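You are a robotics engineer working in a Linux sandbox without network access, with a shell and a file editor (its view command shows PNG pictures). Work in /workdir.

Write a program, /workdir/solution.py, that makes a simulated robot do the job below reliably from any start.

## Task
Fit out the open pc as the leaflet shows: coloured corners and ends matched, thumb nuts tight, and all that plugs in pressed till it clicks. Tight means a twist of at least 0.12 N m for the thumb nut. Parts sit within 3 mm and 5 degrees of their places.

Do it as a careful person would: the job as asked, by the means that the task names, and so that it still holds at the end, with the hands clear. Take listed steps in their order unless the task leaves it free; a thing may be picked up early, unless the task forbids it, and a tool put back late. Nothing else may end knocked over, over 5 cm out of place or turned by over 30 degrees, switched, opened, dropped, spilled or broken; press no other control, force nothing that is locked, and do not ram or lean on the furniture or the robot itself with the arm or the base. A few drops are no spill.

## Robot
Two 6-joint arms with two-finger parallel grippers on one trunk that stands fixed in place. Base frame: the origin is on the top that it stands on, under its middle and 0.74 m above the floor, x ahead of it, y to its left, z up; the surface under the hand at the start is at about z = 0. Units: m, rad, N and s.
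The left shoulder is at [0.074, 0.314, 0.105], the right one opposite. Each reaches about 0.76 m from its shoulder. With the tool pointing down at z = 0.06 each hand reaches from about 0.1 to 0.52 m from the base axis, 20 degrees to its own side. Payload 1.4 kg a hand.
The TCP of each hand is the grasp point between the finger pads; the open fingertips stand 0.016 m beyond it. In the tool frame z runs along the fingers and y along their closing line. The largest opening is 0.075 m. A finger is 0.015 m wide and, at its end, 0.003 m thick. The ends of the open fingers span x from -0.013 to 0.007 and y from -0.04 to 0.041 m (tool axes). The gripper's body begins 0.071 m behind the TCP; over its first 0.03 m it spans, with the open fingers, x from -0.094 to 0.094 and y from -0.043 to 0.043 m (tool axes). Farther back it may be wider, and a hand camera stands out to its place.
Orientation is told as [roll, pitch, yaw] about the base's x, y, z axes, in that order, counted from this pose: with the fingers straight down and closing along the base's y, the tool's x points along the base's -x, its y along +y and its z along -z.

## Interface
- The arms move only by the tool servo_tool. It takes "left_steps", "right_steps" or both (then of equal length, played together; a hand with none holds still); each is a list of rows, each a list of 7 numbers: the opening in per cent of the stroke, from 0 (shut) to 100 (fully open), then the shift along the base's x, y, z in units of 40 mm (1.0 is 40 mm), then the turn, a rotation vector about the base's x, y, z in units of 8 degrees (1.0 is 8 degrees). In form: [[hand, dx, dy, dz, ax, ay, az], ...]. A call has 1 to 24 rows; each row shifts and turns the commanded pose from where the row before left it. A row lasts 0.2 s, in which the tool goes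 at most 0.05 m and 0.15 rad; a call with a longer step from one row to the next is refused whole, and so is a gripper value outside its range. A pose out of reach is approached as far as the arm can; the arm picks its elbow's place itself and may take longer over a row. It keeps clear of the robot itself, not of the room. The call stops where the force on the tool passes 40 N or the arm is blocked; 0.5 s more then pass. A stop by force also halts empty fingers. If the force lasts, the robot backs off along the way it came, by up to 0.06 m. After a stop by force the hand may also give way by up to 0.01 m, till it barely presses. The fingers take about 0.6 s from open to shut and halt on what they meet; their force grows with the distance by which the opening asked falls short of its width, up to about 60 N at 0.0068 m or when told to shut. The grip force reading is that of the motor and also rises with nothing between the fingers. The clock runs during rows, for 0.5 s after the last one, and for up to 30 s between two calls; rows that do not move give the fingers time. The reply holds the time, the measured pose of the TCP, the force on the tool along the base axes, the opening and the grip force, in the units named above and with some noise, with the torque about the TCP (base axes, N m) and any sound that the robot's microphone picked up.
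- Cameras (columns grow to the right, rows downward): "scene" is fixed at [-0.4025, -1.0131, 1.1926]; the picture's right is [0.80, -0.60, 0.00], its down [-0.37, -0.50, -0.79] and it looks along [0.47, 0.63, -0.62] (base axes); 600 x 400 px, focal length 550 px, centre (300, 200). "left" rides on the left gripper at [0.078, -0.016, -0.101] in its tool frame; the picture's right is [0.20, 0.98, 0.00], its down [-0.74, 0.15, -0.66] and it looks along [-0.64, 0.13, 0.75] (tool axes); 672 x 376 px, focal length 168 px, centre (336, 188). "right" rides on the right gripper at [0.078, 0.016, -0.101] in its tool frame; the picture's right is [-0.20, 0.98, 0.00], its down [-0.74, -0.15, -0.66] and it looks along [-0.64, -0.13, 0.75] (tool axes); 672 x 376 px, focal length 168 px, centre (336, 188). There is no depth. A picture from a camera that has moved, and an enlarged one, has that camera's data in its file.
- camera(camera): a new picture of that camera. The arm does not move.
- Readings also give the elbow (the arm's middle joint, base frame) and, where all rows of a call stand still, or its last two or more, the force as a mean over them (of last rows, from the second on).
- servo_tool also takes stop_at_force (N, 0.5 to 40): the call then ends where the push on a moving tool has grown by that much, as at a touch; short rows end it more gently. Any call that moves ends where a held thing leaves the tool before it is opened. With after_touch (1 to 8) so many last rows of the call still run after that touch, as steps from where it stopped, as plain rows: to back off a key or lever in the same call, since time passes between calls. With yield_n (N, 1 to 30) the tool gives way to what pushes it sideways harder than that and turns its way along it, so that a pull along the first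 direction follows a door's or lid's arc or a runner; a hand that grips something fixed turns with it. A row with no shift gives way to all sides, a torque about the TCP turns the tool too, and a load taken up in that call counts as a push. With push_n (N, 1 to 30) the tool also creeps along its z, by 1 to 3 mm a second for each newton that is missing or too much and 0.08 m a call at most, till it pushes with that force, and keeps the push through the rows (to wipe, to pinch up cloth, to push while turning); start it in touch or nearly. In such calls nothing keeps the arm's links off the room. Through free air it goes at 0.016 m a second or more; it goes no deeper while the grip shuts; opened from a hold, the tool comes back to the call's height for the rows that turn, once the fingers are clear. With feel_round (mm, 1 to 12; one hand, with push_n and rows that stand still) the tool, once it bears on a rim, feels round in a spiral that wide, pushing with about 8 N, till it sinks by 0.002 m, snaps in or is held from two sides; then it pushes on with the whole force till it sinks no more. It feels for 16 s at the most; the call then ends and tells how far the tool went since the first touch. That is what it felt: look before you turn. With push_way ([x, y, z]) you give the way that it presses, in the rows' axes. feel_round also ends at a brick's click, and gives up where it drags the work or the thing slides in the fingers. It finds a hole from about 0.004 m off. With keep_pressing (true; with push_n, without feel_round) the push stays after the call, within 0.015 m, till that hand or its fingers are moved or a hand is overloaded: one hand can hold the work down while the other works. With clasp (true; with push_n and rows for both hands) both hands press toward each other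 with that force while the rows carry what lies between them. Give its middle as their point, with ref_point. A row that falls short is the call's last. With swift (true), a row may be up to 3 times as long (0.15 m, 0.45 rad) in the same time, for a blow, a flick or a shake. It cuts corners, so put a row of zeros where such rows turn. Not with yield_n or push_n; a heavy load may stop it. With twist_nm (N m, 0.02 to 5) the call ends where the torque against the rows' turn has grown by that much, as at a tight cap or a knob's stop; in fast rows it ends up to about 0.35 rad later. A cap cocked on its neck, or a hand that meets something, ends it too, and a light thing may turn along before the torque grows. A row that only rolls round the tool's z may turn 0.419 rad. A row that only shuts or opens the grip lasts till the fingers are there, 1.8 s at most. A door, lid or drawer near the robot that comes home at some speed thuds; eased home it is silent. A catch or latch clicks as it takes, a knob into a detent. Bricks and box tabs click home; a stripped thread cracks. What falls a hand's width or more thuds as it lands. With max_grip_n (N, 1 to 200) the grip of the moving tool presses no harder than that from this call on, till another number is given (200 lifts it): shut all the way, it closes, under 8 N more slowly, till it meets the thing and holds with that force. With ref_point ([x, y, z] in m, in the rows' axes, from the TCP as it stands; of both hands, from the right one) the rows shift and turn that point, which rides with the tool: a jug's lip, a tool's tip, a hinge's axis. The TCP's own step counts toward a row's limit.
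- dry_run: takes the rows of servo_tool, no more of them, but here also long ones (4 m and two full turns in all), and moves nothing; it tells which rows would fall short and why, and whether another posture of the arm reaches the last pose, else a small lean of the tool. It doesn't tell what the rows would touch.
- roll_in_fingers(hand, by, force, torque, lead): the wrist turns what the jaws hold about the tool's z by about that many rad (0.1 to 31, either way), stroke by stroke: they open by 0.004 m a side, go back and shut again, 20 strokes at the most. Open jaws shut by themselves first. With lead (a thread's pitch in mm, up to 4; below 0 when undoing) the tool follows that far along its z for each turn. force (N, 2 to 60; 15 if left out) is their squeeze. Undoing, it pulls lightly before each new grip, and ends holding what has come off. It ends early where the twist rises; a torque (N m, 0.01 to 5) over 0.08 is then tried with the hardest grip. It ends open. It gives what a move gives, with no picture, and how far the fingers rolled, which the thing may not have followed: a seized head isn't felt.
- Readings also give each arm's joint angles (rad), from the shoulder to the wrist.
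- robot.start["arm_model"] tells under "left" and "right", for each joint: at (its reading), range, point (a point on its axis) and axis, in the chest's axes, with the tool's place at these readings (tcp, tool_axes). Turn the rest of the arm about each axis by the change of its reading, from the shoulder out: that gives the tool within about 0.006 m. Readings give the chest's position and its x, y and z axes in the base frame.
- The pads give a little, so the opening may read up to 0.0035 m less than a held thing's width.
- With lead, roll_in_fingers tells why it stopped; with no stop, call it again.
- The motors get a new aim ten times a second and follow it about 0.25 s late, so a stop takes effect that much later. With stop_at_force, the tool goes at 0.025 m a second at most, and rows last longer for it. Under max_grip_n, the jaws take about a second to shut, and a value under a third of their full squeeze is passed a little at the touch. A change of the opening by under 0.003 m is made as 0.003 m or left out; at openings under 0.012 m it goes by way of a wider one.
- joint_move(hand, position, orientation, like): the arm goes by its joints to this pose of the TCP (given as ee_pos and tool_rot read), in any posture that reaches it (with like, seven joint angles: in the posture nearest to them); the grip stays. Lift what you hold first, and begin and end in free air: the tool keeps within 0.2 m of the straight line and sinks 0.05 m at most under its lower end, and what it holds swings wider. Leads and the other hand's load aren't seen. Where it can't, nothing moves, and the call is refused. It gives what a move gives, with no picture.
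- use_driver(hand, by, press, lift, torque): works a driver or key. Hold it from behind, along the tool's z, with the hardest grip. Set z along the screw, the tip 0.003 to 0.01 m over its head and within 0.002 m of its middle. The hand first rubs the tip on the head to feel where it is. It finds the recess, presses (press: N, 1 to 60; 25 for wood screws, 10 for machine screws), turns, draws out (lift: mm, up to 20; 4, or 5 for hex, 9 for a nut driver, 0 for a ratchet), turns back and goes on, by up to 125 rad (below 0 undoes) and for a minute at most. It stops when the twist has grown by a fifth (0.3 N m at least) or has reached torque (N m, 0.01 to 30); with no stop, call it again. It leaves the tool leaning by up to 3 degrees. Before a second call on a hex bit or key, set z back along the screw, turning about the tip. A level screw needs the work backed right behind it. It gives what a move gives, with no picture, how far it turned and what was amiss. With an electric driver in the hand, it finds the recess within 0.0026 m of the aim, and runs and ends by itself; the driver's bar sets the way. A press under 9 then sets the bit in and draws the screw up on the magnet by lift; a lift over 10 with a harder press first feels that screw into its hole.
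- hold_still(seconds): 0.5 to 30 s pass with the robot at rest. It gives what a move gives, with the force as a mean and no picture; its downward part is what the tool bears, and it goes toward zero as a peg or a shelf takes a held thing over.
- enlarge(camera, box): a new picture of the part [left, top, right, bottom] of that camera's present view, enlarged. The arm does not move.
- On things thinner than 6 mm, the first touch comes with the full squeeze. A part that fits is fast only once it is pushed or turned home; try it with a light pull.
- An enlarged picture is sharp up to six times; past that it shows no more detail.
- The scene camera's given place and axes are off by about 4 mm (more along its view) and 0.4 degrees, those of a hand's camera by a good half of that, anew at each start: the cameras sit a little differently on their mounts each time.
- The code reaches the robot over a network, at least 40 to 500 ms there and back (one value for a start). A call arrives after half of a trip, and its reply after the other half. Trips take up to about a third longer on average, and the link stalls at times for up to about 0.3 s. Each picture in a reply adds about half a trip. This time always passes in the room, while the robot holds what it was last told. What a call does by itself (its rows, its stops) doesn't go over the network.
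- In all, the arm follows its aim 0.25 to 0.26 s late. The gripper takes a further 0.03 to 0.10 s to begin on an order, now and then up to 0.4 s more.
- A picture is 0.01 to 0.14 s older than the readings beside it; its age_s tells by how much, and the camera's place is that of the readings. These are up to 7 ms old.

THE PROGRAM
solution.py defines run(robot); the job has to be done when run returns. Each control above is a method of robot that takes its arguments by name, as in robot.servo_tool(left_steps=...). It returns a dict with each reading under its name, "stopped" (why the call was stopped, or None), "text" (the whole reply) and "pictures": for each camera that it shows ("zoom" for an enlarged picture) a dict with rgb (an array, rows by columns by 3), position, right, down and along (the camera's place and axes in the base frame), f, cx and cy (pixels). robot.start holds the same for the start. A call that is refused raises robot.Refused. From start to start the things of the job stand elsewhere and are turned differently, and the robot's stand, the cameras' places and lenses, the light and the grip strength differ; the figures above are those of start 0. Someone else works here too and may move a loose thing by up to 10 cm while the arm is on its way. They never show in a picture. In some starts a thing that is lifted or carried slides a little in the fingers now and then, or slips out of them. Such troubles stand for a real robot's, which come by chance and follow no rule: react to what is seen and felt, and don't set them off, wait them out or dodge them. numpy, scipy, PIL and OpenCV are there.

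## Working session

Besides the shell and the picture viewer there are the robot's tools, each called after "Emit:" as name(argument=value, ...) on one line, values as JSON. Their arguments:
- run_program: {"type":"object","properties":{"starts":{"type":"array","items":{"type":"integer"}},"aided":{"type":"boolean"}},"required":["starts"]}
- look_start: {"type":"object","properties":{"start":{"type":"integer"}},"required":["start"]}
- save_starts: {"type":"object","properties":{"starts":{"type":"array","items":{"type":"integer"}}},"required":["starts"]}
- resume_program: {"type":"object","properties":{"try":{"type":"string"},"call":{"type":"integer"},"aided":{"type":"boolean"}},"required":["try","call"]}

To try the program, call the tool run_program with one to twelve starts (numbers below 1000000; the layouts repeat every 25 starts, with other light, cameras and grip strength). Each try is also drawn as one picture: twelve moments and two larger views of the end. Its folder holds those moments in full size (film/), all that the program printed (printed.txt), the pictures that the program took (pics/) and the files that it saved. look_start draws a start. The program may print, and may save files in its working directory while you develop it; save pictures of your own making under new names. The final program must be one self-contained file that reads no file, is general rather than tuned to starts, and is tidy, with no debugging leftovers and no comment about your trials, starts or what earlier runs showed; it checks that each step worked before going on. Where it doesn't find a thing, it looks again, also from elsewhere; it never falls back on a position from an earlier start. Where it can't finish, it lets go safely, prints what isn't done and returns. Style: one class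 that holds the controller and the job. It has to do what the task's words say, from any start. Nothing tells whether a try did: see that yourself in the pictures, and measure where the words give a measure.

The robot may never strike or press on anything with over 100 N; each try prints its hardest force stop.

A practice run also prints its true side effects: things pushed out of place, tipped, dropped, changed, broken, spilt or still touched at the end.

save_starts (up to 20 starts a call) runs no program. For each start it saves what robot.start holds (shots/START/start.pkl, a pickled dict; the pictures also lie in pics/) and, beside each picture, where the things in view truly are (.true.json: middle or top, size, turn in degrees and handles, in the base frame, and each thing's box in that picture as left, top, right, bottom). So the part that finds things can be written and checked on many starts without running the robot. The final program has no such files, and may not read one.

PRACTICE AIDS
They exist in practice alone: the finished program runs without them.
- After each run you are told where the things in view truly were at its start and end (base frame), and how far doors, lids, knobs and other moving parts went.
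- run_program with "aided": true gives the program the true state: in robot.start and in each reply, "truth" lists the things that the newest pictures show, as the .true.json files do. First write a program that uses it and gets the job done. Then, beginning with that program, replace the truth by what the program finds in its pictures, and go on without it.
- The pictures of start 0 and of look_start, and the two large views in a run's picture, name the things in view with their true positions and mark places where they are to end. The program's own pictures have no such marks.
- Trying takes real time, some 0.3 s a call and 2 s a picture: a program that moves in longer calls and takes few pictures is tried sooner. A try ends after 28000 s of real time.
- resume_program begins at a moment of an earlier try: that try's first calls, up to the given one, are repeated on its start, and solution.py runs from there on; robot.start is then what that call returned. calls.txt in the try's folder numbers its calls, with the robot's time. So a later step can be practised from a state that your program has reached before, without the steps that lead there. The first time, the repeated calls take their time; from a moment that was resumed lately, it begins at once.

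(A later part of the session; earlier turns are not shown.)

```bash
cd /workdir; cat src/c_*.py src/e_*.py
```

```text
SIGNS = list(itertools.product((1, -1), (1, -1)))
SOCKET = (50.1, 44.6)
STUDS = [(SOCKET[0] + 37.5 * i, SOCKET[1] + 37.5 * j) for i, j in SIGNS]


def span(middle, half):
    return middle - half, middle + half


def pc_shape():
    """The case and its board, in mm: x away from the robot, y to the left."""
    x, y = SOCKET
    solids = walls("black", (-110, 110), (-143, 143), (0, 33.8), 2.5)
    solids += box("metal", (-107.5, 107.5), (-140.5, 140.5), (0, 4))
    solids += box("green", (-103.3, 103.3), (-57.5, 137), (10.4, 12))
    solids += box("blue", (-27, -19.4), (22, 115.4), (12, 20))
    solids += box("white", (-79.2, -71.5), (78.3, 111.3), (12, 20))
    solids += box("ochre", span(x, 17.1), span(y, 17.1), (12, 19))
    solids += prism("yellow", [(33.3, 77.7), (17, 77.7), (17, 61.4)], (12, 12.2))
    for i, j in SIGNS:
        solids += box("black", (x + 19.3 * i, x + 22.3 * i), (y + 13.2 * j, y + 22.3 * j), (12, 21.8))
        solids += box("black", (x + 13.2 * i, x + 22.3 * i), (y + 19.3 * j, y + 22.3 * j), (12, 21.8))
    for x, y in [(5.1 + 11 * k, 99.7) for k in range(9)] + [(-56.1, 73.7 + 12 * k) for k in range(4)]:
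        solids += rod("metal", x, y, [(12, 3.05), (18.7, 3.05)], 12)
    for x, y in STUDS:
        solids += rod("ochre", x, y, [(12, 4.15), (26.8, 4.15)], 12)
        solids += rod("metal", x, y, [(26.8, 2.55), (38.5, 2.55), (40.3, 1.3)], 12)
    for y in (-20.8, -46.7):
        solids += box("black", (-48, 92.1), span(y, 4.3), (12, 20))
        solids += box("white", (92.1, 98.1), span(y, 4.3), (12, 23.6))
    for y in (-82.7, -118.7):
        solids += walls("black", (-104.1, 1.4), span(y, 8), (4, 28), 1.6)
        solids += box("yellow", (1.4, 4.2), span(y, 8), (4, 28))
    solids += walls("metal", (11, 103.6), (-129.2, -72.1), (4, 20), 1.7)
    solids += walls("black", (18.6, 81.6), (111.7, 133.9), (12, 28), 1.7)
    solids += walls("black", (-96.7, -59.7), (-52.4, -15.4), (12, 18.2), 1.7)
    return body(solids)


def rack_shape():
    """The slotted foam holder."""
    solids = box("pink", (-135, 135), (-80, 80), (0, 8))
    for x in (-118, -74, -28, 28):
        solids += box("pink", span(x, 14.5), (-74.5, 74.5), (8, 17))
    for x in (71, 117):
        solids += walls("pink", span(x, 11.5), (-57, 57), (8, 28), 4)
    return body(solids)


def mat_shape():
    """The pegged foam holder."""
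    solids = box("pink", (-100, 100), (-50, 50), (0, 8)) + box("pink", (-68, -42), (-34, -8), (8, 20))
    solids += walls("pink", (16.4, 84.2), (-39.4, -12.6), (8, 20), 4)
    for x in (-78, -34, 10, 54):
        solids += rod("white", x, 30.4, [(8, 2), (18.5, 2)], 8)
    return body(solids)


def leaflet_shape():
    """A leaflet leaning back, from the middle of its foot."""
    return body([hull("paper", [(x + k, y, z) for x, z in ((0, 0), (157, 271)) for y in (-211, 211) for k in (0, 2)])])


# The parts, each turned as it sits in the PC, with its origin under the middle of what plugs in.

def processor_shape():
    return body(box("green", (-19, 19), (-19, 19), (0, 1.6)) + box("metal", (-17, 17), (-17, 17), (1.6, 4.8))
                + prism("yellow", [(-16, 16), (-3, 16), (-16, 3)], (4.8, 4.9)))


def large_sink_shape():
    solids = box("metal", (-17, 17), (-17, 17), (0, 2.7)) + box("metal", (-45, 45), (-45, 45), (2.7, 5.7))
    for k in range(14):
        solids += box("metal", (-28, 28), span(-27 + 54 * k / 13, 1), (5.7, 27.6))
    for i, j in SIGNS:
        solids += rod("any", 37.5 * i, 37.5 * j, [(5.7, 3.6), (5.8, 3.6)])
        solids += rod("black", 22.5 * i, 22.5 * j, [(27.6, 2), (32, 2), (34.8, 0.7)], 12)
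    return body(solids)


def nut_shape():
    return body(rod("yellow", 0, 0, [(0, 5.5), (26, 5.5)], 24) + rod("yellow", 0, 0, [(26, 8.6), (38, 8.6)], 24))


def cooler_fan_shape():
    solids = box("black", (-28, 28), (-28, 28), (0, 15))
    solids += rod("any", 0, 0, [(-0.05, 26), (15.05, 26)], 32) + rod("red", 0, 0, [(-0.1, 11), (15.1, 11)], 24)
    for i, j in SIGNS:
        solids += rod("any", 22.5 * i, 22.5 * j, [(-0.05, 2.5), (15.05, 2.5)], 12)
    return body(solids)


def case_fan_shape():
    return body(box("black", (-28, 28), (-7.5, 7.5), (0, 56)) + rod("any", 0, 28, [(-7.55, 26), (7.55, 26)], 32, Y)
                + rod("white", 0, 28, [(-7.6, 11), (7.6, 11)], 24, Y))


def small_sink_shape():
    solids = box("blue", (-15, 15), (-15, 15), (0, 3))
    for k in range(7):
        solids += box("blue", (-15, 15), span(-13.8 + 4.6 * k, 1.2), (3, 20))
    return body(solids)


def memory_shape():
    return body(box("red", (-66, 44.5), (-3.3, 3.3), (6.5, 36)) + box("white", (44.5, 66), (-3.3, 3.3), (6.5, 36))
                + box("yellow", (-64, 64), (-0.8, 0.8), (0, 6.5)))


def graphics_shape():
    solids = box("black", (-0.8, 0.8), (-65.5, 66.3), (6.6, 60.5)) + box("yellow", (-0.8, 0.8), (-43, 43), (0, 6.6))
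    solids += box("purple", (-13.3, -0.8), (-61.5, 47.6), (7.6, 60)) + box("metal", (-15, 3), (66.3, 67.5), (6.6, 65))
    solids += rod("black", -11, 33.3, [(-13.4, 22), (-13.3, 22)], 24, X)
    return body(solids + rod("metal", -11, 33.3, [(-13.5, 8), (-13.4, 8)], 16, X))


def network_shape():
    solids = box("green", (-0.8, 0.8), (-34.3, 40.2), (6.6, 52.5)) + box("yellow", (-0.8, 0.8), (-12.3, 12.3), (0, 6.6))
    solids += box("green", (-9.1, -0.8), (-27.5, 14.3), (9.7, 51.6)) + box("metal", (-15, 3), (40.2, 41.4), (6.6, 56.6))
    return body(solids + box("metal", (-12.7, -0.8), (18.6, 40.2), (7.1, 26.4)))


def drive_shape():
    return body(box("metal", (-50, 50), (-4.7, 4.7), (0, 71.7)) + box("black", (-50, 26.2), (-4.7, 4.7), (71.7, 74.7))
                + box("yellow", (26.2, 50), (-4.7, 4.7), (71.7, 74.7)))


def supply_shape():
    solids = box("slate", (-42.5, 42.5), (-25, 25), (0, 55)) + box("white", (-34, 34), (-25.1, 25.1), (18, 40))
    for k in range(-5, 6):
        solids += box("black", span(6.7 * k, 1.5), (-17, 17), (55, 55.1))
    return body(solids)


def site(x, y, z, axis, width, depth):
    """A place to grip: its middle, the axis along which the jaws close, its width, how far the tips go past it."""
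    return Record(point=np.array([x, y, z]) * MM, axis=axis, width=width * MM, depth=depth * MM)


def kind(name, shape, marks, seats=(), sites=(), entry=0, symmetry=1, doubles=(), heights=(0, 8), rests=(0,),
         stands=False, base=None):
    """A kind of thing.

    marks are the paints by which it is spotted, doubles the quarter turns after which it looks much
    the same, heights those of what it may rest on and rests its leans about y there. It enters its
    seats in the PC over entry mm, in any of symmetry turns; one that stands can be set down."""
    turns = pose(spin(Z, np.arange(symmetry) * 2 * math.pi / symmetry))
    return Record(name=name, shape=shape, marks=marks, seats=np.array(seats) * MM, entry=entry * MM, turns=turns,
                  grips=grips_of(shape, sites, turns), doubles=doubles, heights=heights,
                  rests=spin(Y, np.array(rests) * DEG), leans=int(any(rests)), stands=stands, base=base)


def part_kinds():
    """The parts in the leaflet's order."""
    return [
        kind("processor", processor_shape(), ["yellow"], [(*SOCKET, 19)],
             [site(0, 0, 0.8, axis, 38, depth) for axis in (X, Y) for depth in (2.5, 4.5)],
             entry=3, doubles=(1, 2, 3), heights=(20,), stands=True),
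        kind("large heat sink", large_sink_shape(), ["metal"], [(*SOCKET, 24)],
             [site(0, 0, 18, axis, 56, 7) for axis in (X, Y)],
             entry=14, symmetry=2, doubles=(1,), heights=(0,), stands=True),
        kind("thumb nut", nut_shape(), ["yellow"], [(*stud, 29.8) for stud in STUDS],
             [site(0, 0, 32, Y, 17.2, 4.5), site(0, 0, 9, Y, 11, 3.5), site(0, 0, 14, Y, 11, 3.5)],
             entry=10.5, symmetry=12, doubles=(2,), heights=(0, 0, 8), rests=(83,)),
        kind("red cooler fan", cooler_fan_shape(), ["red"], [(*SOCKET, 51.6)],
             [site(0, 0, 8, Y, 56, 4)], entry=7, symmetry=4, stands=True, base="large heat sink"),
        kind("small heat sink", small_sink_shape(), ["blue"], [(-78.2, -33.9, 14)],
             [site(0, 0, 13, axis, 30, 5) for axis in (X, Y)], entry=4.2, symmetry=2, doubles=(1,), stands=True),
        kind("case fan", case_fan_shape(), ["black"], [(50.1, 122.8, 12)],
             [site(0, 0, 44, X, 56, 8)] + [site(x, 0, 47, Y, 15, 9) for x in (0, 20)] + [site(20, 0, 14, Y, 15, 6)],
             entry=16, symmetry=2, heights=(8,)),
        kind("memory module", memory_shape(), ["red"], [(22.05, y, 13.5) for y in (-20.8, -46.7)],
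             [site(x, 0, 26, Y, 6.6, 8) for x in (0, -20, 20, -48, 48)], entry=6.5, doubles=(2,), heights=(11,)),
        kind("network card", network_shape(), ["green"], [(-75.35, 94.8, 13.5)],
             [site(-4.15, y, 39, X, 9.9, 8) for y in (0, -16)]
             + [site(-2, 0, 26.25, Z, 52.5, 5), site(-2, 26, 29.55, Z, 45.9, 5), site(-2, -23, 29.55, Z, 45.9, 5)],
             entry=6.5, doubles=(1, 2, 3), heights=(0, 10), rests=(0, -90, -90)),
        kind("graphics card", graphics_shape(), ["black", "purple", "yellow"], [(-23.2, 68.7, 13.5)],
             [site(-6.25, y, 46, X, 14.1, 9) for y in (0, -22, 22, -48)]
             + [site(-3, y, 30.25, Z, 60.5, 6) for y in (0, -32, 32)]
             + [site(-3, y, 33.55, Z, 53.9, 5) for y in (-54, 54)],
             entry=6.5, doubles=(2,), heights=(0, 10), rests=(0, -90, -90)),
        kind("disk drive", drive_shape(), ["yellow"], [(-50.6, y, 4) for y in (-82.7, -118.7)],
             [site(x, 0, 60, Y, 9.4, 10) for x in (0, -18, 18, -36, 36)] + [site(x, 0, 18, Y, 9.4, 10) for x in (-34, 34)],
             entry=24, doubles=(2,), heights=(8,)),
        kind("power supply", supply_shape(), ["slate", "black"], [(57.3, -100.65, 4)],
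             [site(x, 0, 42, Y, 50, 9) for x in (0, -16, 16)], entry=16, symmetry=2, heights=(0,), stands=True),
    ]


def holder_kinds():
    return [kind(name, shape, ["pink"], doubles=(2,), heights=(0,))
            for name, shape in (("slotted holder", rack_shape()), ("pegged holder", mat_shape()))]

# ---------------------------------------------------------------- the arms

JOINT_LOW = np.array([-2.583, -1.536, 0.45, -1.536, 0.3, -2.059])
JOINT_HIGH = np.array([3.019, 2.059, 3.054, 1.536, 2.84, 2.059])
STIFFNESS = np.array([80, 80, 80, 10, 10, 10])    # N m for each rad by which a joint trails its command
FRICTION = np.array([0.5, 0.9, 1.2, 0.11, 0.08, 0.1])    # N m
PLAY = np.array([2, 0.4, 0.2, 0.2, 0.4, 0.3]) * 1e-3    # how far each link trails its motor
SAG = np.array([0, 0, 0, 0.054, 0.054, 0.054])    # rad for each m of lever of the gripper's weight
UPPER_ARM, FOREARM, WRIST = 0.264, (0.245, 0.0, 0.06), 0.074
TCP_FROM_WRIST = np.array([0.044, 0.0, 0.1662])
STROKE = 0.075
TIP = 0.016    # from the TCP to the fingertips
PAD = np.array([0.0, 0.0, 0.009])    # where the fingers bear on a part
SLACK = 0.005    # between each open finger and a part


def shoulder(side):
    return np.array([0.06, 0.3 * side, 0.105])


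def chain(side, joints):
    """The tool's pose at these joint angles, with a point on each joint's axis and that axis."""
    q = np.moveaxis(joints, -1, 0)
    turn = spin(Z, -side * q[0])
    points = [shoulder(side) + 0 * turn[..., X], shoulder(side) + 0.02 * turn[..., X]]
    axes = [-side * turn[..., Z]] + [turn[..., Y]] * 3
    for angle, link in ((q[1], (0, 0, UPPER_ARM)), (q[2] - math.pi / 2, FOREARM),
                        (q[3] - math.pi / 2, (0, 0, -WRIST))):
        turn = turn @ spin(Y, angle)
        points.append(points[-1] + turn @ link)
    axes.append(side * turn[..., X])
    turn = turn @ spin(X, side * (q[4] - math.pi / 2)) @ spin(Z, side * q[5])
    axes.append(side * turn[..., Z])
    turn = turn @ DOWNWARD
    return Record(tool=pose(turn, points[-1] + turn @ TCP_FROM_WRIST),
                  points=np.stack(points + points[-1:], -2), axes=np.stack(axes, -2))


def unchain(side, tool):
    """The joint angles that give the tool this pose; beyond their limits where it is out of reach."""
    wrist = tool[..., :3, 3] - tool[..., :3, :3] @ TCP_FROM_WRIST - shoulder(side)
    heading = np.arctan2(wrist[..., Y], wrist[..., X])
    turn = spin(Z, -heading) @ tool[..., :3, :3] @ DOWNWARD
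    pitch = np.arctan2(turn[..., 0, 2], turn[..., 2, 2])
    lean = -np.arcsin(np.clip(turn[..., 1, 2], -1, 1))
    roll = np.arctan2(turn[..., 1, 0], turn[..., 1, 1])
    out = length(wrist[..., :2]) - 0.02 + WRIST * np.sin(pitch)
    up = wrist[..., Z] + WRIST * np.cos(pitch)
    lower = length(FOREARM)
    cosine = (out ** 2 + up ** 2 - UPPER_ARM ** 2 - lower ** 2) / (2 * UPPER_ARM * lower)
    bend = np.arccos(np.clip(cosine, -1, 1))
    second = np.arctan2(out, up) - np.arctan2(lower * np.sin(bend), UPPER_ARM + lower * np.cos(bend))
    third = bend + math.atan2(FOREARM[Z], FOREARM[X])
    return np.stack([-side * heading, second, third, pitch + math.pi - second - third,
                     math.pi / 2 + side * lean, side * roll], -1)


def sag(side, joints):
    links = chain(side, joints)
    lever = apply(links.tool, [-0.035, 0, -0.11])[..., None, :] - links.points
    return SAG * (links.axes * np.cross(lever, -UP)).sum(-1)


def deflection(side, joints, force):
    """How far the command must lead the joints for the pads to exert this force."""
    links = chain(side, joints)
    return np.cross(links.axes, apply(links.tool, PAD) - links.points) @ force / STIFFNESS


def leeway(joints):
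    """How far the joints are from their nearest limit."""
    return np.minimum(joints - JOINT_LOW, JOINT_HIGH - joints).min(-1)


def read_pose(reply, hand):
    rotation = Rotation.from_euler("xyz", reply[hand + "_tool_rot"]).as_matrix() @ DOWNWARD
    return pose(rotation, reply[hand + "_ee_pos"])


def read_joints(reply, hand, side):
    """The joint angles, with the last digits that the tool's place adds to them."""
    joints = np.delete(reply[hand + "_joint angles"], 2)
    links = chain(side, joints)
    levers = np.cross(links.axes, links.tool[:3, 3] - links.points)
    miss = reply[hand + "_ee_pos"] - links.tool[:3, 3]
    return joints + levers @ np.linalg.solve(levers.T @ levers + 0.01 * np.eye(3), miss)


def camera_pose(picture):
    return pose(axes_from(picture["along"], picture["down"]), picture["position"])


def finger_solids(side, opening):
    """A finger in the tool's axes, from sections of z, far edge, inner face and outer face."""
    sections = [(16, -5.7, 0, 2.4), (-14, -31.8, 0.9, 8.5), (-50, -63.7, 3.2, 23.7), (-62, -94, 3.5, 27),
                (-71, -94, 3.5, 27)]
    rings = [[(x, side * (opening / MM / 2 + y), z) for x in (6.3, far) for y in faces]
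             for z, far, *faces in sections]
    return [hull("finger", a + b) for a, b in zip(rings, rings[1:])]


@functools.lru_cache(64)
def fingers_shape(opening):
    return body(finger_solids(1, opening)[:2] + finger_solids(-1, opening)[:2])


def palm_solids(side):
    """The gripper's body, its motor, and the camera on its stalk."""
    y = -18 * side
    stalk = [(x, v + dv, z + dz) for x, v, z in ((-20, 0, -130), (80, y, -116)) for dv, dz in 7 * np.array(SIGNS)]
    return (box("finger", (-94, 7), (-43, 43), (-101, -71)) + rod("finger", -44, 0, [(-200, 32), (-101, 32)], 8)
            + box("finger", (-92, -60), (-20, 20), (-125, -101)) + [hull("finger", stalk)]
            + box("finger", (72, 110), span(y, 17), (-132, -94)))


@functools.lru_cache(64)
def hand_solids(side, opening):
    return finger_solids(1, opening) + finger_solids(-1, opening) + palm_solids(side)


@functools.lru_cache(8)
def hand_shape(side, opening):
    return body(hand_solids(side, opening))


@functools.lru_cache(2)
def hand_skin(side):
    """Points on the shut hand, how they move as it opens, and how much room each needs around it."""
    groups = [(skin(finger_solids(way, 0)[part], spacing), way, room) for way in (1, -1)
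              for part, spacing, room in ((slice(0, 1), 4 * MM, 0), (slice(1, 2), 9 * MM, 2 * MM),
                                          (slice(2, 4), 16 * MM, 5 * MM))]
    groups.append((skin(palm_solids(side), 20 * MM), 0, 8 * MM))
    return Record(points=np.concatenate([g[0] for g in groups]),
                  opens=np.concatenate([np.tile([0, g[1] / 2, 0], (len(g[0]), 1)) for g in groups]),
                  room=np.concatenate([np.full(len(g[0]), g[2]) for g in groups]))


@functools.lru_cache(1)
def fixtures_shape():
    """What belongs to the robot and stands on the table: the arms' feet and the camera mast."""
    solids = rod("any", 0, 0, [(0, 50), (75, 50)]) + box("any", (-200, 15), (-25, 25), (0, 600))
    for y in (-300, 300):
        solids += rod("any", 60, y, [(0, 45), (145, 45)]) + box("any", (22, 98), span(y, 102), (0, 6))
    return body(solids)


@functools.lru_cache(4)
def bone_shape(extent):
    return body(rod("any", 0, 0, [(-20, 38), (extent / MM + 20, 38)], 6))


def arm_scene(links):
    """The arm's links as shapes with poses."""
    return [(bone_shape(round(length(end - start), 3)), pose(axes_from(end - start, [1, 2, 3]), start))
            for start, end in zip(links.points[1:4], links.points[2:5])]


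def grips_of(shape, sites, turns):
    """The ways to hold a part: the tool's pose in the part's axes and the width between the fingers."""
    points = skin(shape.solids, 3 * MM)
    grips = []
    for place in sites:
        along = spin(place.axis, np.arange(0, 360, 15) * DEG)[..., (place.axis + 1) % 3]
        for across in np.outer([1, -1], np.eye(3)[place.axis]):
            tools = pose(axes_from(along, across), place.point + along * (place.depth - TIP))
            room = room_beside(hand_solids(1, place.width + 2 * MM), apply(inverse(tools), points)).min(-1)
            grips += [(tool, place.width) for tool in tools[room > 0]]
    return as_grips([(turn @ tool, width) for turn in turns for tool, width in grips])


def as_grips(pairs):
    return np.array(pairs, [("pose", float, (4, 4)), ("width", float)]).view(np.recarray)


def hand_points(side, tools, openings):
    hand = hand_skin(side)
    return apply(tools, hand.points + hand.opens * np.asarray(openings)[..., None, None])


def room_between(side, held, grips):
    """The room between a hand that holds a part and the other hand in each of these grips."""
    room = np.full(len(grips), np.inf)
    for slack in (0, 2 * SLACK):
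        for batch in np.array_split(np.nonzero(room > 0)[0], len(grips) // 50 + 1):
            points = hand_points(-side, inverse(held.pose) @ grips.pose[batch], grips.width[batch] + slack)
            apart = room_beside(hand_solids(side, round(held.width + slack, 3)), points) - hand_skin(-side).room
            room[batch] = np.minimum(room[batch], apart.min(-1))
    return room
```

```bash
cd /workdir; cat src/d_*.py
```

```text
# ---------------------------------------------------------------- seeing shapes

def project(view, points):
    """Pixels (from the picture's corner) of points given in the camera's axes."""
    depth = np.maximum(points[..., 2:], 1e-3)
    return points[..., :2] / depth * view.f + view.centre


def rays(view, pixels):
    flat = (np.asarray(pixels, float) - view.centre) / view.f
    return np.concatenate([flat, np.ones(flat.shape[:-1] + (1,))], -1)


def sample(image, pixels):
    """The image's values at rows of pixels."""
    at = (pixels - 0.5).astype(np.float32)
    values = cv2.remap(image, at[..., 0], at[..., 1], cv2.INTER_LINEAR, borderMode=cv2.BORDER_REPLICATE)
    return values.astype(np.float32)


def tones(rgb, white):
    """Log brightness and log colour ratios, all zero for the table's own grey."""
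    scaled = np.log(rgb / white.astype(np.float32) + 0.08) - np.float32(math.log(1.08))
    red, green, blue = scaled[..., 0], scaled[..., 1], scaled[..., 2]
    return np.stack([(red + green + blue) / 3, red - green, blue - green], -1)


def likeness(tone, paint):
    """How well tones match a paint, from 0 to 1."""
    spec = PAINT_TABLE[paint]
    off = ((tone[..., 0] - spec[..., 0]) / spec[..., 3]) ** 2
    off += ((tone[..., 1] - spec[..., 1]) ** 2 + (tone[..., 2] - spec[..., 2]) ** 2) / spec[..., 4] ** 2
    return 1 / (1 + (off / 3) ** 2)


def cast(view, scene, pixels):
    """What the pixels see of a scene, a list of (shape, its pose in the camera's axes)."""
    direction = rays(view, pixels)
    count = len(direction)
    hit = Record(depth=np.full(count, np.inf), thing=np.full(count, -1), solid=np.full(count, -1),
                 paint=np.zeros(count, int), normal=np.zeros((count, 3)))
    for index, (shape, frame) in enumerate(scene):
        eye = inverse(frame)[:3, 3]
        local = direction @ frame[:3, :3]
        corners = apply(frame, shape.corners)
        flat = project(view, corners)
        low, high = flat.min(1), flat.max(1)
        inside = ((pixels[:, 0] >= low[:, :1]) & (pixels[:, 0] <= high[:, :1])
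                  & (pixels[:, 1] >= low[:, 1:]) & (pixels[:, 1] <= high[:, 1:]))
        for k in np.nonzero(inside.any(1) & (corners[..., 2].max(1) > 0))[0]:
            chosen, solid = np.nonzero(inside[k])[0], shape.solids[k]
            slope = local[chosen] @ solid.planes[:, :3].T
            slope[np.abs(slope) < 1e-12] = 1e-12
            reach = -(solid.planes[:, :3] @ eye + solid.planes[:, 3]) / slope
            entry = np.where(slope < 0, reach, -np.inf)
            near, far = entry.max(1), np.where(slope > 0, reach, np.inf).min(1)
            won = (near <= far) & (near > 0) & (near < hit.depth[chosen])
            chosen = chosen[won]
            hit.depth[chosen], hit.thing[chosen], hit.solid[chosen] = near[won], index, k
            hit.paint[chosen] = solid.paint
            hit.normal[chosen] = solid.planes[entry[won].argmax(1), :3] @ frame[:3, :3].T
    return hit


def outline(view, scene, most=500, spacing=7.0):
    """Points on the edges of the scene's first shape that show in the view, with the paints beside them."""
    shape, frame = scene[0]
    ends = apply(frame, shape.ends)
    normals = shape.normals @ frame[:3, :3].T
    facing = np.einsum("eij,ej->ei", normals, unit(ends.mean(1))) < 0
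    smooth = np.einsum("ej,ej->e", normals[:, 0], normals[:, 1]) > 0.8
    wanted = np.where(smooth, facing[:, 0] != facing[:, 1], facing.any(1))
    index = np.nonzero(wanted & (ends[..., 2].max(1) > 0.02))[0]
    flat = project(view, np.concatenate([ends[index, :, :2], np.maximum(ends[index, :, 2:], 0.02)], -1))
    counts = np.minimum(np.linalg.norm(flat[:, 1] - flat[:, 0], axis=1) / spacing, 400)
    counts = (counts + (index * 0.618) % 1).astype(int)
    edge = np.repeat(index, counts)
    part = (np.arange(len(edge)) - np.repeat(np.cumsum(counts) - counts, counts) + 0.5) / np.repeat(counts, counts)
    points = ends[edge, 0] + part[:, None] * (ends[edge, 1] - ends[edge, 0])
    pixels = project(view, points)
    keep = np.nonzero((points[:, 2] > 0.02) & (pixels > 5).all(1) & (pixels < view.size - 5).all(1))[0]
    keep = keep[::max(1, len(keep) // (3 * most))]
    edge, points, pixels = edge[keep], points[keep], pixels[keep]
    along = unit(project(view, points + 1e-4 * unit(ends[edge, 1] - ends[edge, 0])) - pixels)
    across = along[:, ::-1] * [1, -1]
    hit = cast(view, scene, np.concatenate([pixels + k * across for k in (-2.5, -0.3, 0.3, 2.5)]))
    depth, thing, solid, paint = (a.reshape(4, -1) for a in (hit.depth, hit.thing, hit.solid, hit.paint))
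    normal = hit.normal.reshape(4, -1, 3)
    level = np.abs(depth[1:3] - points[:, 2]) < 1.5 * MM
    seen = ((thing[1:3] == 0) & (solid[1:3] == shape.owner[edge]) & level).any(0)
    seen &= (depth[1:3] > points[:, 2] - 1.5 * MM).all(0)
    plain = (paint[0] == paint[1]) & (paint[2] == paint[3])
    crease = (normal[1] * normal[2]).sum(1) < 0.7
    keep = np.nonzero(seen & plain & ((paint[1] != paint[2]) | crease))[0]
    if len(keep) > most:
        keep = keep[np.linspace(0, len(keep) - 1, most).astype(int)]
    return Record(local=apply(inverse(frame), points[keep]), pixels=pixels[keep], across=across[keep],
                  along=along[keep], paints=paint[1:3, keep].T, edge=edge[keep])


def find_edges(view, marks, reach, most=4):
    """For each outline point the likeliest picture edges across it: their offsets and merits."""
    steps = np.arange(-reach - 4, reach + 5)
    line = marks.pixels[:, None] + steps[:, None] * marks.across[:, None]
    profile = sum(sample(view.rgb, line + k * marks.along[:, None]) for k in (-2.0, 0.0, 2.0)) / 3
    slope = np.linalg.norm(profile[:, 5:-3] - profile[:, 3:-5], axis=2)
    before = tones((profile[:, 1:-7] + profile[:, 2:-6]) / 2, view.white)
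    after = tones((profile[:, 6:-2] + profile[:, 7:-1]) / 2, view.white)
    change = after - before
    contrast = np.minimum(np.linalg.norm(change, axis=2), 2.5 * slope / (profile[:, 4:-4].mean(2) + 12))
    first, second = marks.paints[:, :1], marks.paints[:, 1:]
    merit = contrast ** 2 / (contrast ** 2 + 0.15 ** 2) * likeness(before, first) * likeness(after, second)
    expected = PAINT_TABLE[second, :3] - PAINT_TABLE[first, :3]
    expected[..., 0] *= np.abs(expected[..., 0]) > 0.7
    size = np.linalg.norm(expected, axis=2)
    agree = (change * expected).sum(2) / (size + 1e-6) / (np.linalg.norm(change, axis=2) + 1e-6)
    known = (first > 0) & (second > 0) & (size > 0.3)
    merit *= np.where(known, np.clip(0.25 + 1.5 * agree, 0.03, 1), 1)
    peak = np.zeros(slope.shape, bool)
    peak[:, 1:-1] = (slope[:, 1:-1] >= slope[:, :-2]) & (slope[:, 1:-1] > slope[:, 2:])
    merit *= peak & (line[:, 4:-4] > 2).all(2) & (line[:, 4:-4] < view.size - 2).all(2)
    best = np.clip(np.argsort(-merit, 1)[:, :most], 1, slope.shape[1] - 2)
    left, mid, right = (np.take_along_axis(slope, best + k, 1) for k in (-1, 0, 1))
    offset = best - reach + np.clip(0.5 * (left - right) / np.minimum(left - 2 * mid + right, -1e-6), -0.5, 0.5)
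    return offset, np.take_along_axis(merit, best, 1)


def edge_motion(view, frame, marks):
    """Pixels that each outline point moves across its edge per step of the shape in its own axes."""
    points = apply(frame, marks.local)
    depth = points[:, 2:]
    pull = np.c_[marks.across, -(marks.across * points[:, :2]).sum(1, keepdims=True) / depth] * view.f / depth
    pull = pull @ frame[:3, :3]
    return np.c_[np.cross(marks.local, pull), pull]


def fit(views, shape, guess, spread, others=(), rounds=3, most=400):
    """Lays a shape's edges on those of the views.

    guess is its pose and spread the covariance of a step from there; others are shapes with poses
    that may hide it or lie behind it. Gives the pose, what the views tell of it, and the share of
    its edges that were found."""
    prior = np.linalg.inv(spread)
    frame, unsure = guess, spread
    out = Record(pose=guess, information=np.zeros((6, 6)), found=0.0, count=0)
    for turn in range(rounds):
        rows, offsets, merits = [], [], []
        for view in views:
            to_camera = inverse(view.pose)
            scene = [(s, to_camera @ f) for s, f in [(shape, frame), *others]]
            marks = outline(view, scene, most)
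            if len(marks.edge) < 6:
                continue
            motion = edge_motion(view, scene[0][1], marks)
            sway = np.sqrt(np.einsum("ni,ij,nj->n", motion, unsure, motion))
            reach = int(np.clip(2.5 * np.percentile(sway, 80) + 3, 6, 70))
            offset, merit = find_edges(view, marks, reach, 6)
            rows.append(motion)
            offsets.append(offset)
            merits.append(merit)
        if not rows:
            return out
        motion, offset, merit = np.concatenate(rows), np.concatenate(offsets), np.concatenate(merits)
        step, information, found = settle(motion, offset, merit, prior, gap(guess, frame), unsure, turn == 0)
        frame = nudged(frame, step)
        out = Record(pose=frame, information=information, found=found, count=len(motion))
        if turn > 0 and np.abs(motion @ step).max() < 1.0:
            break
        moved = np.outer(step, step) * 0.1
        unsure = np.linalg.inv(prior + information / 25) + moved
    return out


def settle(motion, offset, merit, prior, drift, unsure, search):
    """The step that brings most outline points onto good edges, tried from several beginnings."""
    sway = math.sqrt(np.einsum("ni,ij,nj->", motion, unsure, motion) / len(motion))
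    steps = np.zeros((1, 6))
    if search and sway > 1.5:
        root = np.linalg.cholesky(unsure)
        _, modes = np.linalg.eigh(root.T @ motion.T @ motion @ root)
        grid = np.linspace(-2.6, 2.6, int(np.clip(2.2 * sway, 7, 27)) // 2 * 2 + 1)
        trial = np.array(list(itertools.product(grid, grid))) @ (root @ modes[:, -2:]).T
        some = slice(None, None, max(1, len(motion) // 150))
        miss = offset[some] - (trial @ motion[some].T)[..., None]
        score = (merit[some] / (1 + (miss / max(2.0, 0.25 * sway)) ** 2)).max(2).mean(1)
        score = score.reshape(len(grid), -1).astype(np.float32)
        tops = np.nonzero((score >= cv2.dilate(score, np.ones((3, 3)))).ravel())[0]
        steps = np.r_[steps, trial[tops[np.argsort(-score.ravel()[tops])[:4]]]]
    share = min(1.0, 40 / len(motion))
    width = max(0.4 * sway, 2.0)
    for _ in range(16):
        miss = offset - (steps @ motion.T)[..., None]
        pull = merit * np.exp(-0.5 * (miss / width) ** 2)
        total = pull.sum(2) + 0.12
        weight = pull.sum(2) / total * share / width ** 2
        target = (pull * miss).sum(2) / total * share / width ** 2
        information = (motion.T * weight[:, None]) @ motion
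        slope = target @ motion - (steps + drift) @ prior
        steps = steps + np.linalg.solve(information + prior, slope[..., None])[..., 0]
        width = max(0.75 * width, 1.0)
    miss = offset - (steps @ motion.T)[..., None]
    found = (merit * np.exp(-0.5 * (miss / 1.5) ** 2)).max(2).mean(1)
    best = np.argmax(found - 0.004 * np.einsum("si,ij,sj->s", steps + drift, prior, steps + drift))
    return steps[best], information[best], float(found[best])



def root(information, floor):
    """Weights for a step, from what is known of it and the least doubt that remains."""
    return np.linalg.cholesky(np.linalg.inv(np.linalg.inv(information + np.eye(6)) + floor)).T


def on_level(view, pixels, height):
    """Where the rays of these pixels reach this height."""
    direction = rays(view, pixels) @ view.pose[:3, :3].T
    return view.pose[:3, 3] + direction * (height - view.pose[2, 3]) / np.minimum(direction[:, 2:], -1e-3)


def shown(view, points):
    """The share of these points that lie in the view."""
    pixels = project(view, apply(inverse(view.pose), points))
    return ((pixels > 0) & (pixels < view.size)).all(-1).mean(-1)


def table_colour(views):
    """The colour in which a camera shows the grey table, from the pixels that look at its near part."""
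    colours = []
    for view in views:
        ends = on_level(view, pixel_grid(view.size, 6).reshape(-1, 2), 0)
        colours.append(view.rgb[3::6, 3::6].reshape(-1, 3)[(np.abs(ends[:, :2] - [0.24, 0]) < [0.22, 0.6]).all(1)])
    colours = np.concatenate(colours).astype(np.float32)
    white = np.full(3, 140.0)
    for brightness, colour in ((0.8, 0.25), (0.6, 0.15), (0.5, 0.08), (0.4, 0.05)):
        tone = tones(colours, white)
        white = np.median(colours[(np.abs(tone[:, 0]) < brightness) & (length(tone[:, 1:]) < colour)], 0)
    return white


# ---------------------------------------------------------------- finding shapes

PROBES = 40
SEARCH_ORDER = ["red", "blue", "green", "metal", "slate", "black", "yellow"]
DIRECTIONS = np.array([(math.sqrt(1 - z * z) * math.cos(2.4 * k), math.sqrt(1 - z * z) * math.sin(2.4 * k), z)
                       for k, z in enumerate(np.linspace(-0.99, 0.99, 80))])


def pixel_grid(size, step):
    return np.stack(np.meshgrid(*[np.arange(step / 2, n, step) for n in size]), -1)


def template(shape, direction):
    """What a shape shows from one side: points on its faces, just outside it, and on and along its edges."""
    if direction not in shape.templates:
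        extent = length(shape.high - shape.low)
        distance = max(0.3, 1.5 * extent)
        camera = pose(axes_from(-DIRECTIONS[direction], [1, 2, 3]), shape.middle + distance * DIRECTIONS[direction])
        view = Record(f=260 * distance / extent, centre=np.full(2, 150.0), size=np.full(2, 300))
        scene = [(shape, inverse(camera))]
        pixels = pixel_grid(view.size, 5).reshape(-1, 2)
        hit = cast(view, scene, pixels)
        painted = np.nonzero(hit.paint)[0]
        painted = painted[np.argsort(hit.paint[painted], kind="stable")]
        weights = np.cumsum(np.bincount(hit.paint)[hit.paint[painted]] ** -0.55)
        faces = painted[np.searchsorted(weights, (np.arange(PROBES) + 0.5) / PROBES * weights[-1])]
        marks = outline(view, scene, 400, 3.0)
        pick = lambda among: among[np.linspace(0, len(among) - 1, PROBES).astype(int)]
        beyond = cast(view, scene, np.concatenate([marks.pixels + k * marks.across for k in (-3, 3)])).thing < 0
        rim = pick(np.nonzero(beyond)[0])
        rim, outward = rim % len(marks.edge), np.where(rim < len(marks.edge), -1, 1)[:, None]
        edges = np.r_[rim[::2], pick(np.arange(len(marks.edge)))[::2]]
        along = unit(np.diff(shape.ends[marks.edge[edges]], axis=1)[:, 0])
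        shape.templates[direction] = (
            np.r_[apply(camera, rays(view, pixels[faces]) * hit.depth[faces, None]),
                  marks.local[rim] + (3 * MM + 0.02 * extent) * outward * marks.across[rim] @ camera[:3, :2].T,
                  marks.local[edges], marks.local[edges] + MM * along].astype(np.float32),
            np.r_[hit.paint[faces], marks.paints[rim].max(1)])
    return shape.templates[direction]


def sketch(view, step=2):
    """A coarse version of a view: its tones, the run of its edges, and the depth of what is known in it."""
    tone = tones(cv2.GaussianBlur(view.rgb, (0, 0), 0.4 * step).astype(np.float32), view.white)
    dx, dy = (cv2.Sobel(tone, -1, *order, scale=step / 16) for order in ((1, 0), (0, 1)))
    xx, yy, xy = (dx * dx).sum(2), (dy * dy).sum(2), (dx * dy).sum(2)
    field = np.dstack([yy - xx, -2 * xy, xx + yy]) / (xx + yy + 0.04 ** 2)[..., None]
    size = view.size // step
    tone, field = (cv2.resize(image, tuple(size), interpolation=cv2.INTER_AREA) for image in (tone, field))
    spread = cv2.GaussianBlur(field, (0, 0), 1.6)
    layers = np.dstack([tone, spread[..., :2] / (spread[..., 2:] + 0.12), np.full(size[::-1], 9, np.float32)])
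    plain = (likeness(tone, PAINT_NAMES.index("table")) > 0.5) & (field[..., 2] < 0.25)
    return Record(pose=view.pose, f=view.f / step, centre=view.centre / step, size=size, plain=plain,
                  layers=layers.astype(np.float16))


def cover(view, scene):
    """Enters known things into a sketch's depth."""
    pixels = pixel_grid(view.size, 2)
    hit = cast(view, [(shape, inverse(view.pose) @ frame) for shape, frame in scene], pixels.reshape(-1, 2))
    depth = np.minimum(hit.depth, 9).reshape(pixels.shape[:2]).astype(np.float32)
    depth = cv2.resize(depth, tuple(view.size), interpolation=cv2.INTER_NEAREST)
    view.layers[..., 5] = np.minimum(view.layers[..., 5], depth)


def read_layers(view, local):
    """A sketch's layers behind points in the camera's axes, their pixels, and whether they show."""
    pixels = local[..., :2] / np.maximum(local[..., 2:], np.float32(1e-3)) * np.float32(view.f) + np.float32(view.centre)
    column, row = (np.clip(pixels[..., k], 0, view.size[k] - 1).astype(np.int32) for k in (0, 1))
    values = view.layers.reshape(-1, 6).take(row * view.size[0] + column, 0).astype(np.float32)
    inside = (np.abs(pixels[..., 0] - column) < 1) & (np.abs(pixels[..., 1] - row) < 1)
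    return values, pixels, inside & (local[..., 2] < values[..., 5] + 0.008) & (local[..., 2] > 0.02)


def resemblance(views, shape, frames, most=4):
    """How well the shape at each of these poses matches the best placed sketches, from 0 to 1."""
    middles = apply(frames, shape.middle)
    corners = apply(frames, shape.middle + 0.3 * (shape.high - shape.low) * [[1, 1, 1], [1, -1, 1], [-1, 1, 1], [-1, -1, 1]])
    worth = np.zeros((len(views), len(frames)))
    for k, view in enumerate(views):
        local = apply(inverse(view.pose), corners)
        steep = unit(view.pose[:3, 3] - middles)[:, Z]
        worth[k] = read_layers(view, local)[2].mean(1) * np.minimum(view.f / np.abs(local[:, 0, Z]) / 600, 1) * (0.4 + steep)
    worth *= worth >= np.sort(worth, 0)[-min(most, len(views))]
    total, weight = np.zeros(len(frames)), np.full(len(frames), 0.15)
    for view, own in zip(views, worth):
        chosen = np.nonzero(own > 0.1)[0]
        if len(chosen) == 0:
            continue
        seen = (inverse(view.pose) @ frames[chosen]).astype(np.float32)
        sides, index = np.unique(((inverse(seen)[:, :3, 3] - shape.middle) @ DIRECTIONS.T).argmax(1), return_inverse=True)
        points, paints = (np.array(column)[index] for column in zip(*[template(shape, side) for side in sides]))
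        values, pixels, shows = read_layers(view, apply(seen, points))
        face, rim, edge, ahead = (slice(k * PROBES, (k + 1) * PROBES) for k in range(4))
        like = likeness(values[:, :2 * PROBES], paints)
        dx, dy = np.moveaxis(pixels[:, ahead] - pixels[:, edge], -1, 0)
        run = (values[:, edge, 3] * (dx * dx - dy * dy) + values[:, edge, 4] * 2 * dx * dy) / (dx * dx + dy * dy + 1e-9)
        spill = like[:, rim] * (1 - likeness(np.zeros(3), paints[:, rim]))
        colour, spill, run = ((value * shows[:, part]).sum(1) / (shows[:, part].sum(1) + 2)
                              for value, part in ((like[:, face], face), (spill, rim), (run, edge)))
        share = own[chosen] * shows.mean(1)
        total[chosen] += share * colour ** 1.5 * (1 - 0.7 * spill) * (0.2 + np.maximum(run, -0.1))
        weight[chosen] += share
    return total / weight


def hints(views, paint, allowed, random, count):
    """Rays through pixels of this paint that nothing known explains and that end at allowed places."""
    eyes, ways = [], []
    for view in views:
        rows, columns = np.nonzero(~view.plain & (view.layers[..., 5] > 1))
        like = likeness(view.layers[rows, columns].astype(np.float32), paint) > 0.6
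        rows, columns = rows[like], columns[like]
        pixels = np.c_[columns, rows][random.permutation(len(rows))[:3000]] + 0.5
        pixels = pixels[allowed(on_level(view, pixels, 0.02))]
        ways.append(rays(view, pixels) @ view.pose[:3, :3].T)
        eyes.append(np.tile(view.pose[:3, 3], (len(pixels), 1)))
    eyes, ways = np.concatenate(eyes), np.concatenate(ways)
    chosen = random.integers(len(eyes), size=count) if len(eyes) else []
    return eyes[chosen], ways[chosen]


def thin_out(frames, scores, shape, count, apart):
    """Indices of the best poses, no two of which put the shape in nearly the same place."""
    left, kept = np.argsort(-scores)[:1500], []
    ends = apply(frames, [shape.low, shape.high])
    while len(left) and len(kept) < count:
        kept.append(left[0])
        left = left[length(ends[left] - ends[left[0]]).max(1) > apart]
    return kept


def search(views, kind, allowed, random, tries=6000):
    """Poses at which the sketches may show this kind of thing, with their scores, the best first."""
    shape, frames = kind.shape, []
    for paint in kind.marks:
        eyes, ways = hints(views, PAINT_NAMES.index(paint), allowed, random, tries // len(kind.marks))
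        own = skin([s for s in shape.solids if PAINT_NAMES[s.paint] == paint], 4 * MM)
        turn = spin(Z, random.uniform(-math.pi, math.pi, len(eyes))) @ random.choice(kind.rests, len(eyes))
        turn = exp_rot(random.normal(size=(len(eyes), 3)) * kind.leans * 0.12) @ turn if len(eyes) else turn
        floor = (shape.bulk[0].points @ turn[:, Z].T).min(0) - random.choice(kind.heights, len(eyes)) * MM
        marks = np.einsum("nij,nj->ni", turn, random.choice(own, len(eyes)))
        ends = eyes + ways * ((marks[:, Z] - floor - eyes[:, Z]) / np.minimum(ways[:, Z], -1e-3))[:, None]
        frames.append(pose(turn, ends - marks))
    frames = np.concatenate(frames)
    frames = frames[allowed(apply(frames, shape.middle))]
    if len(frames) == 0:
        return frames, np.zeros(0)
    scores = resemblance(views, shape, frames, 3)
    size = length(shape.high - shape.low)
    for keep, brood, sway in ((150, 8, 1), (80, 12, 0.8), (50, 16, 0.6), (30, 20, 0.45), (20, 24, 0.3), (16, 24, 0.2)):
        best = thin_out(frames, scores, shape, keep, 0.008 + 0.2 * size * sway)
        parents = np.repeat(frames[best], brood, 0)
        steps = random.normal(size=(len(parents), 6)) * sway * (random.random((len(parents), 6)) < 0.6)
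        turn = exp_rot(steps[:, :3] * [0.15 * kind.leans, 0.15 * kind.leans, 0.2]) @ parents[:, :3, :3]
        middles = apply(parents, shape.middle) + steps[:, 3:] * (0.003 + 0.04 * size) * [1, 1, 0.5]
        young = pose(turn, middles - turn @ shape.middle)
        young[:, Z, 3] -= apply(young, shape.bulk[0].points)[..., Z].min(1) - np.clip(
            apply(young, shape.bulk[0].points)[..., Z].min(1), -2 * MM, (max(kind.heights) + 2) * MM)
        frames = np.r_[frames[best], young[allowed(middles)]]
        scores = resemblance(views, shape, frames)
    best = thin_out(frames, scores, shape, 30, 0.008)
    return frames[best], scores[best]


def about(frame, spread):
    """The covariance of a step in a frame's own axes, from that of a step of its parent."""
    back = frame[:3, :3].T
    carry = np.block([[back, np.zeros((3, 3))], [-back @ np.cross(np.eye(3), frame[:3, 3]), back]])
    return carry @ spread @ carry.T


def resting(frame, point, degrees, millimetres):
    """The covariance of a step in a frame's own axes, from spreads in the room's axes at a point of it."""
    return about(pose(frame[:3, :3], -frame[:3, :3] @ point), doubt(degrees, millimetres))


def turned(frame, point, angle):
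    """The frame turned about the upright line through one of its points."""
    pivot = pose(position=apply(frame, point))
    return pivot @ pose(spin(Z, angle)) @ inverse(pivot) @ frame


def mistakable(kind, frame):
    """The poses for which this one is easily taken: the same thing turned round."""
    marked = np.concatenate([s.points for s in kind.shape.solids if PAINT_NAMES[s.paint] == kind.marks[0]])
    pivots = [kind.shape.middle] + [(marked.min(0) + marked.max(0)) / 2] * int(kind.shape.high[X] > 0.06)
    return [turned(frame, pivot, k * math.pi / 2) for pivot in pivots for k in kind.doubles]


def weigh(views, kind, guess, others, millimetres=4):
    """Fits a thing to each of the views that show it best; gives the mean pose and how well it fits."""
    shape = kind.shape
    middle = apply(guess, shape.middle)
    points = apply(guess, shape.skin[::len(shape.skin) // 24 + 1])
    worth = [read_layers(view.sketch, apply(inverse(view.pose), points))[2].mean() ** 2
             * min(1.5, view.f / length(middle - view.pose[:3, 3]) / 1000) for view in views]
    lean = 4 if kind.leans else 0.7
    spread = resting(guess, shape.middle, [lean, lean, 4], [millimetres, millimetres, 2.5])
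    floor = resting(guess, shape.middle, 0.5, 2.0 if len(views) > 1 else 0.05)
    total, pull, found, weight = np.linalg.inv(spread) / 9, np.zeros(6), 0, 0.2
    for k in np.argsort(worth)[::-1][:3]:
        if worth[k] > 0.15:
            result = fit([views[k]], shape, guess, spread, views[k].own + others, 3, 200)
            weights = root(result.information, floor)
            information = weights.T @ weights * result.found
            total, pull = total + information, pull + information @ gap(guess, result.pose)
            found, weight = found + worth[k] * result.found, weight + worth[k]
    frame = nudged(guess, np.linalg.solve(total, pull))
    return Record(pose=frame, found=found / weight, look=resemblance([v.sketch for v in views], shape, frame[None])[0])


def overlap(shape, frame, scene):
    """The share of a shape that lies well inside the things of a scene."""
    points = apply(frame, shape.middle + 0.6 * (shape.skin - shape.middle))
    inside = [room_beside(other.solids, apply(inverse(place), points)) < -MM for other, place in scene
              if length(apply(place, other.middle) - apply(frame, shape.middle)) < 0.25]
    return np.any(inside, 0).mean() if inside else 0.0


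def detect(views, kind, allowed, scene, random):
    """The likeliest thing of this kind that the views show and that is not in the scene yet, or None."""
    merit = lambda seen: seen.found * math.sqrt(max(seen.look, 0)) * (overlap(kind.shape, seen.pose, scene) < 0.3)
    sightings = []
    for _ in range(2):
        tried = np.array([apply(seen.pose, kind.shape.middle) for seen in sightings[:1]] + [9 * UP])
        frames, scores = search([view.sketch for view in views], kind,
                                lambda p: allowed(p) & (length(p[:, None] - tried).min(1) > 0.07 * len(sightings[:1])), random)
        sightings += [weigh(views, kind, frame, scene) for frame in frames[:5]]
        sightings.sort(key=merit, reverse=True)
        if not sightings or merit(sightings[0]) > 0.33:
            break
    if sightings:
        sightings += [weigh(views, kind, frame, scene) for frame in mistakable(kind, sightings[0].pose)]
        best = max(sightings, key=merit)
        best.merit = merit(best)
        return best if best.merit > 0.08 else None


def clutter(views, places):
    """How high things stand at these places that are neither the bare table nor known."""
    heights, standing = np.zeros(len(places)), np.arange(len(places))
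    masks = [(cv2.erode(np.uint8(view.layers[..., 5] > 1), np.ones((5, 5))) > 0,
              cv2.erode(np.uint8(view.plain), np.ones((2, 2))) == 0) for view in views]
    for height in (0.005, 0.025, 0.045, 0.065, 0.085):
        seen, taken = np.zeros((2, len(standing)))
        for view, (unknown, marked) in zip(views, masks):
            local = apply(inverse(view.pose), places[standing] + height * UP)
            _, pixels, shows = read_layers(view, local)
            column, row = np.clip(pixels, 0, view.size - 1).astype(int).T
            weight = shows * unknown[row, column] * np.minimum(1, 0.3 / np.maximum(local[:, Z], 0.01)) ** 2
            seen, taken = seen + weight, taken + weight * marked[row, column]
        standing = standing[taken > 0.8 * seen + 0.2]
        heights[standing] = height + 0.01
    return heights


def home_in(view, shape, guess, spread, others, random, enough=0.45):
    """Fits a shape to one view; where its edges are not found at once, searches as far as spread allows."""
    best = fit([view], shape, guess, spread, others, 5)
    if best.found < enough:
        coarse = sketch(view, 4)
        cover(coarse, others)
        scale = np.linalg.cholesky(spread).T
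        steps = random.normal(size=(1500, 6)) * 1.2
        for keep, sway in ((60, 0.45), (40, 0.3), (20, 0.2), (10, 0.12), (3, 0)):
            frames = nudged(guess, steps @ scale)
            scores = resemblance([coarse], shape, frames) * np.exp(-0.008 * (steps ** 2).sum(1))
            kept = thin_out(frames, scores, shape, keep, 0.03 * length(shape.high - shape.low))
            steps = np.r_[steps[kept], np.repeat(steps[kept], 14, 0) + random.normal(size=(14 * len(kept), 6)) * sway]
        best = max([best] + [fit([view], shape, frame, spread / 9, others, 5) for frame in frames[kept]],
                   key=lambda result: result.found)
    return best


def bedded(kind, frame):
    """The pose with its tilt and height put right, where they are near those at which such a thing rests."""
    ups = kind.rests[:, Z]
    up = ups[(ups @ frame[Z, :3]).argmax()]
    middle = apply(frame, kind.shape.middle)
    if not kind.leans:
        turn = exp_rot(np.cross(frame[:3, :3] @ up, UP)) @ frame[:3, :3]
        frame = pose(turn, middle - turn @ kind.shape.middle)
    rise = np.array(kind.heights) * MM - apply(frame, kind.shape.bulk[0].points)[:, Z].min()
    rise = rise[np.abs(rise).argmin()]
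    return shifted(frame, rise * UP) if abs(rise) < 4 * MM else frame


def aligned(kind, frame, like):
    """Of the poses in which a thing looks the same, the one nearest to like."""
    same = frame @ (kind.turns if len(kind.turns) <= 4 else pose(spin(Z, np.arange(360) * DEG)))
    return same[np.einsum("nij,ij->n", same[:, :3, :3], like[:3, :3]).argmax()]
```

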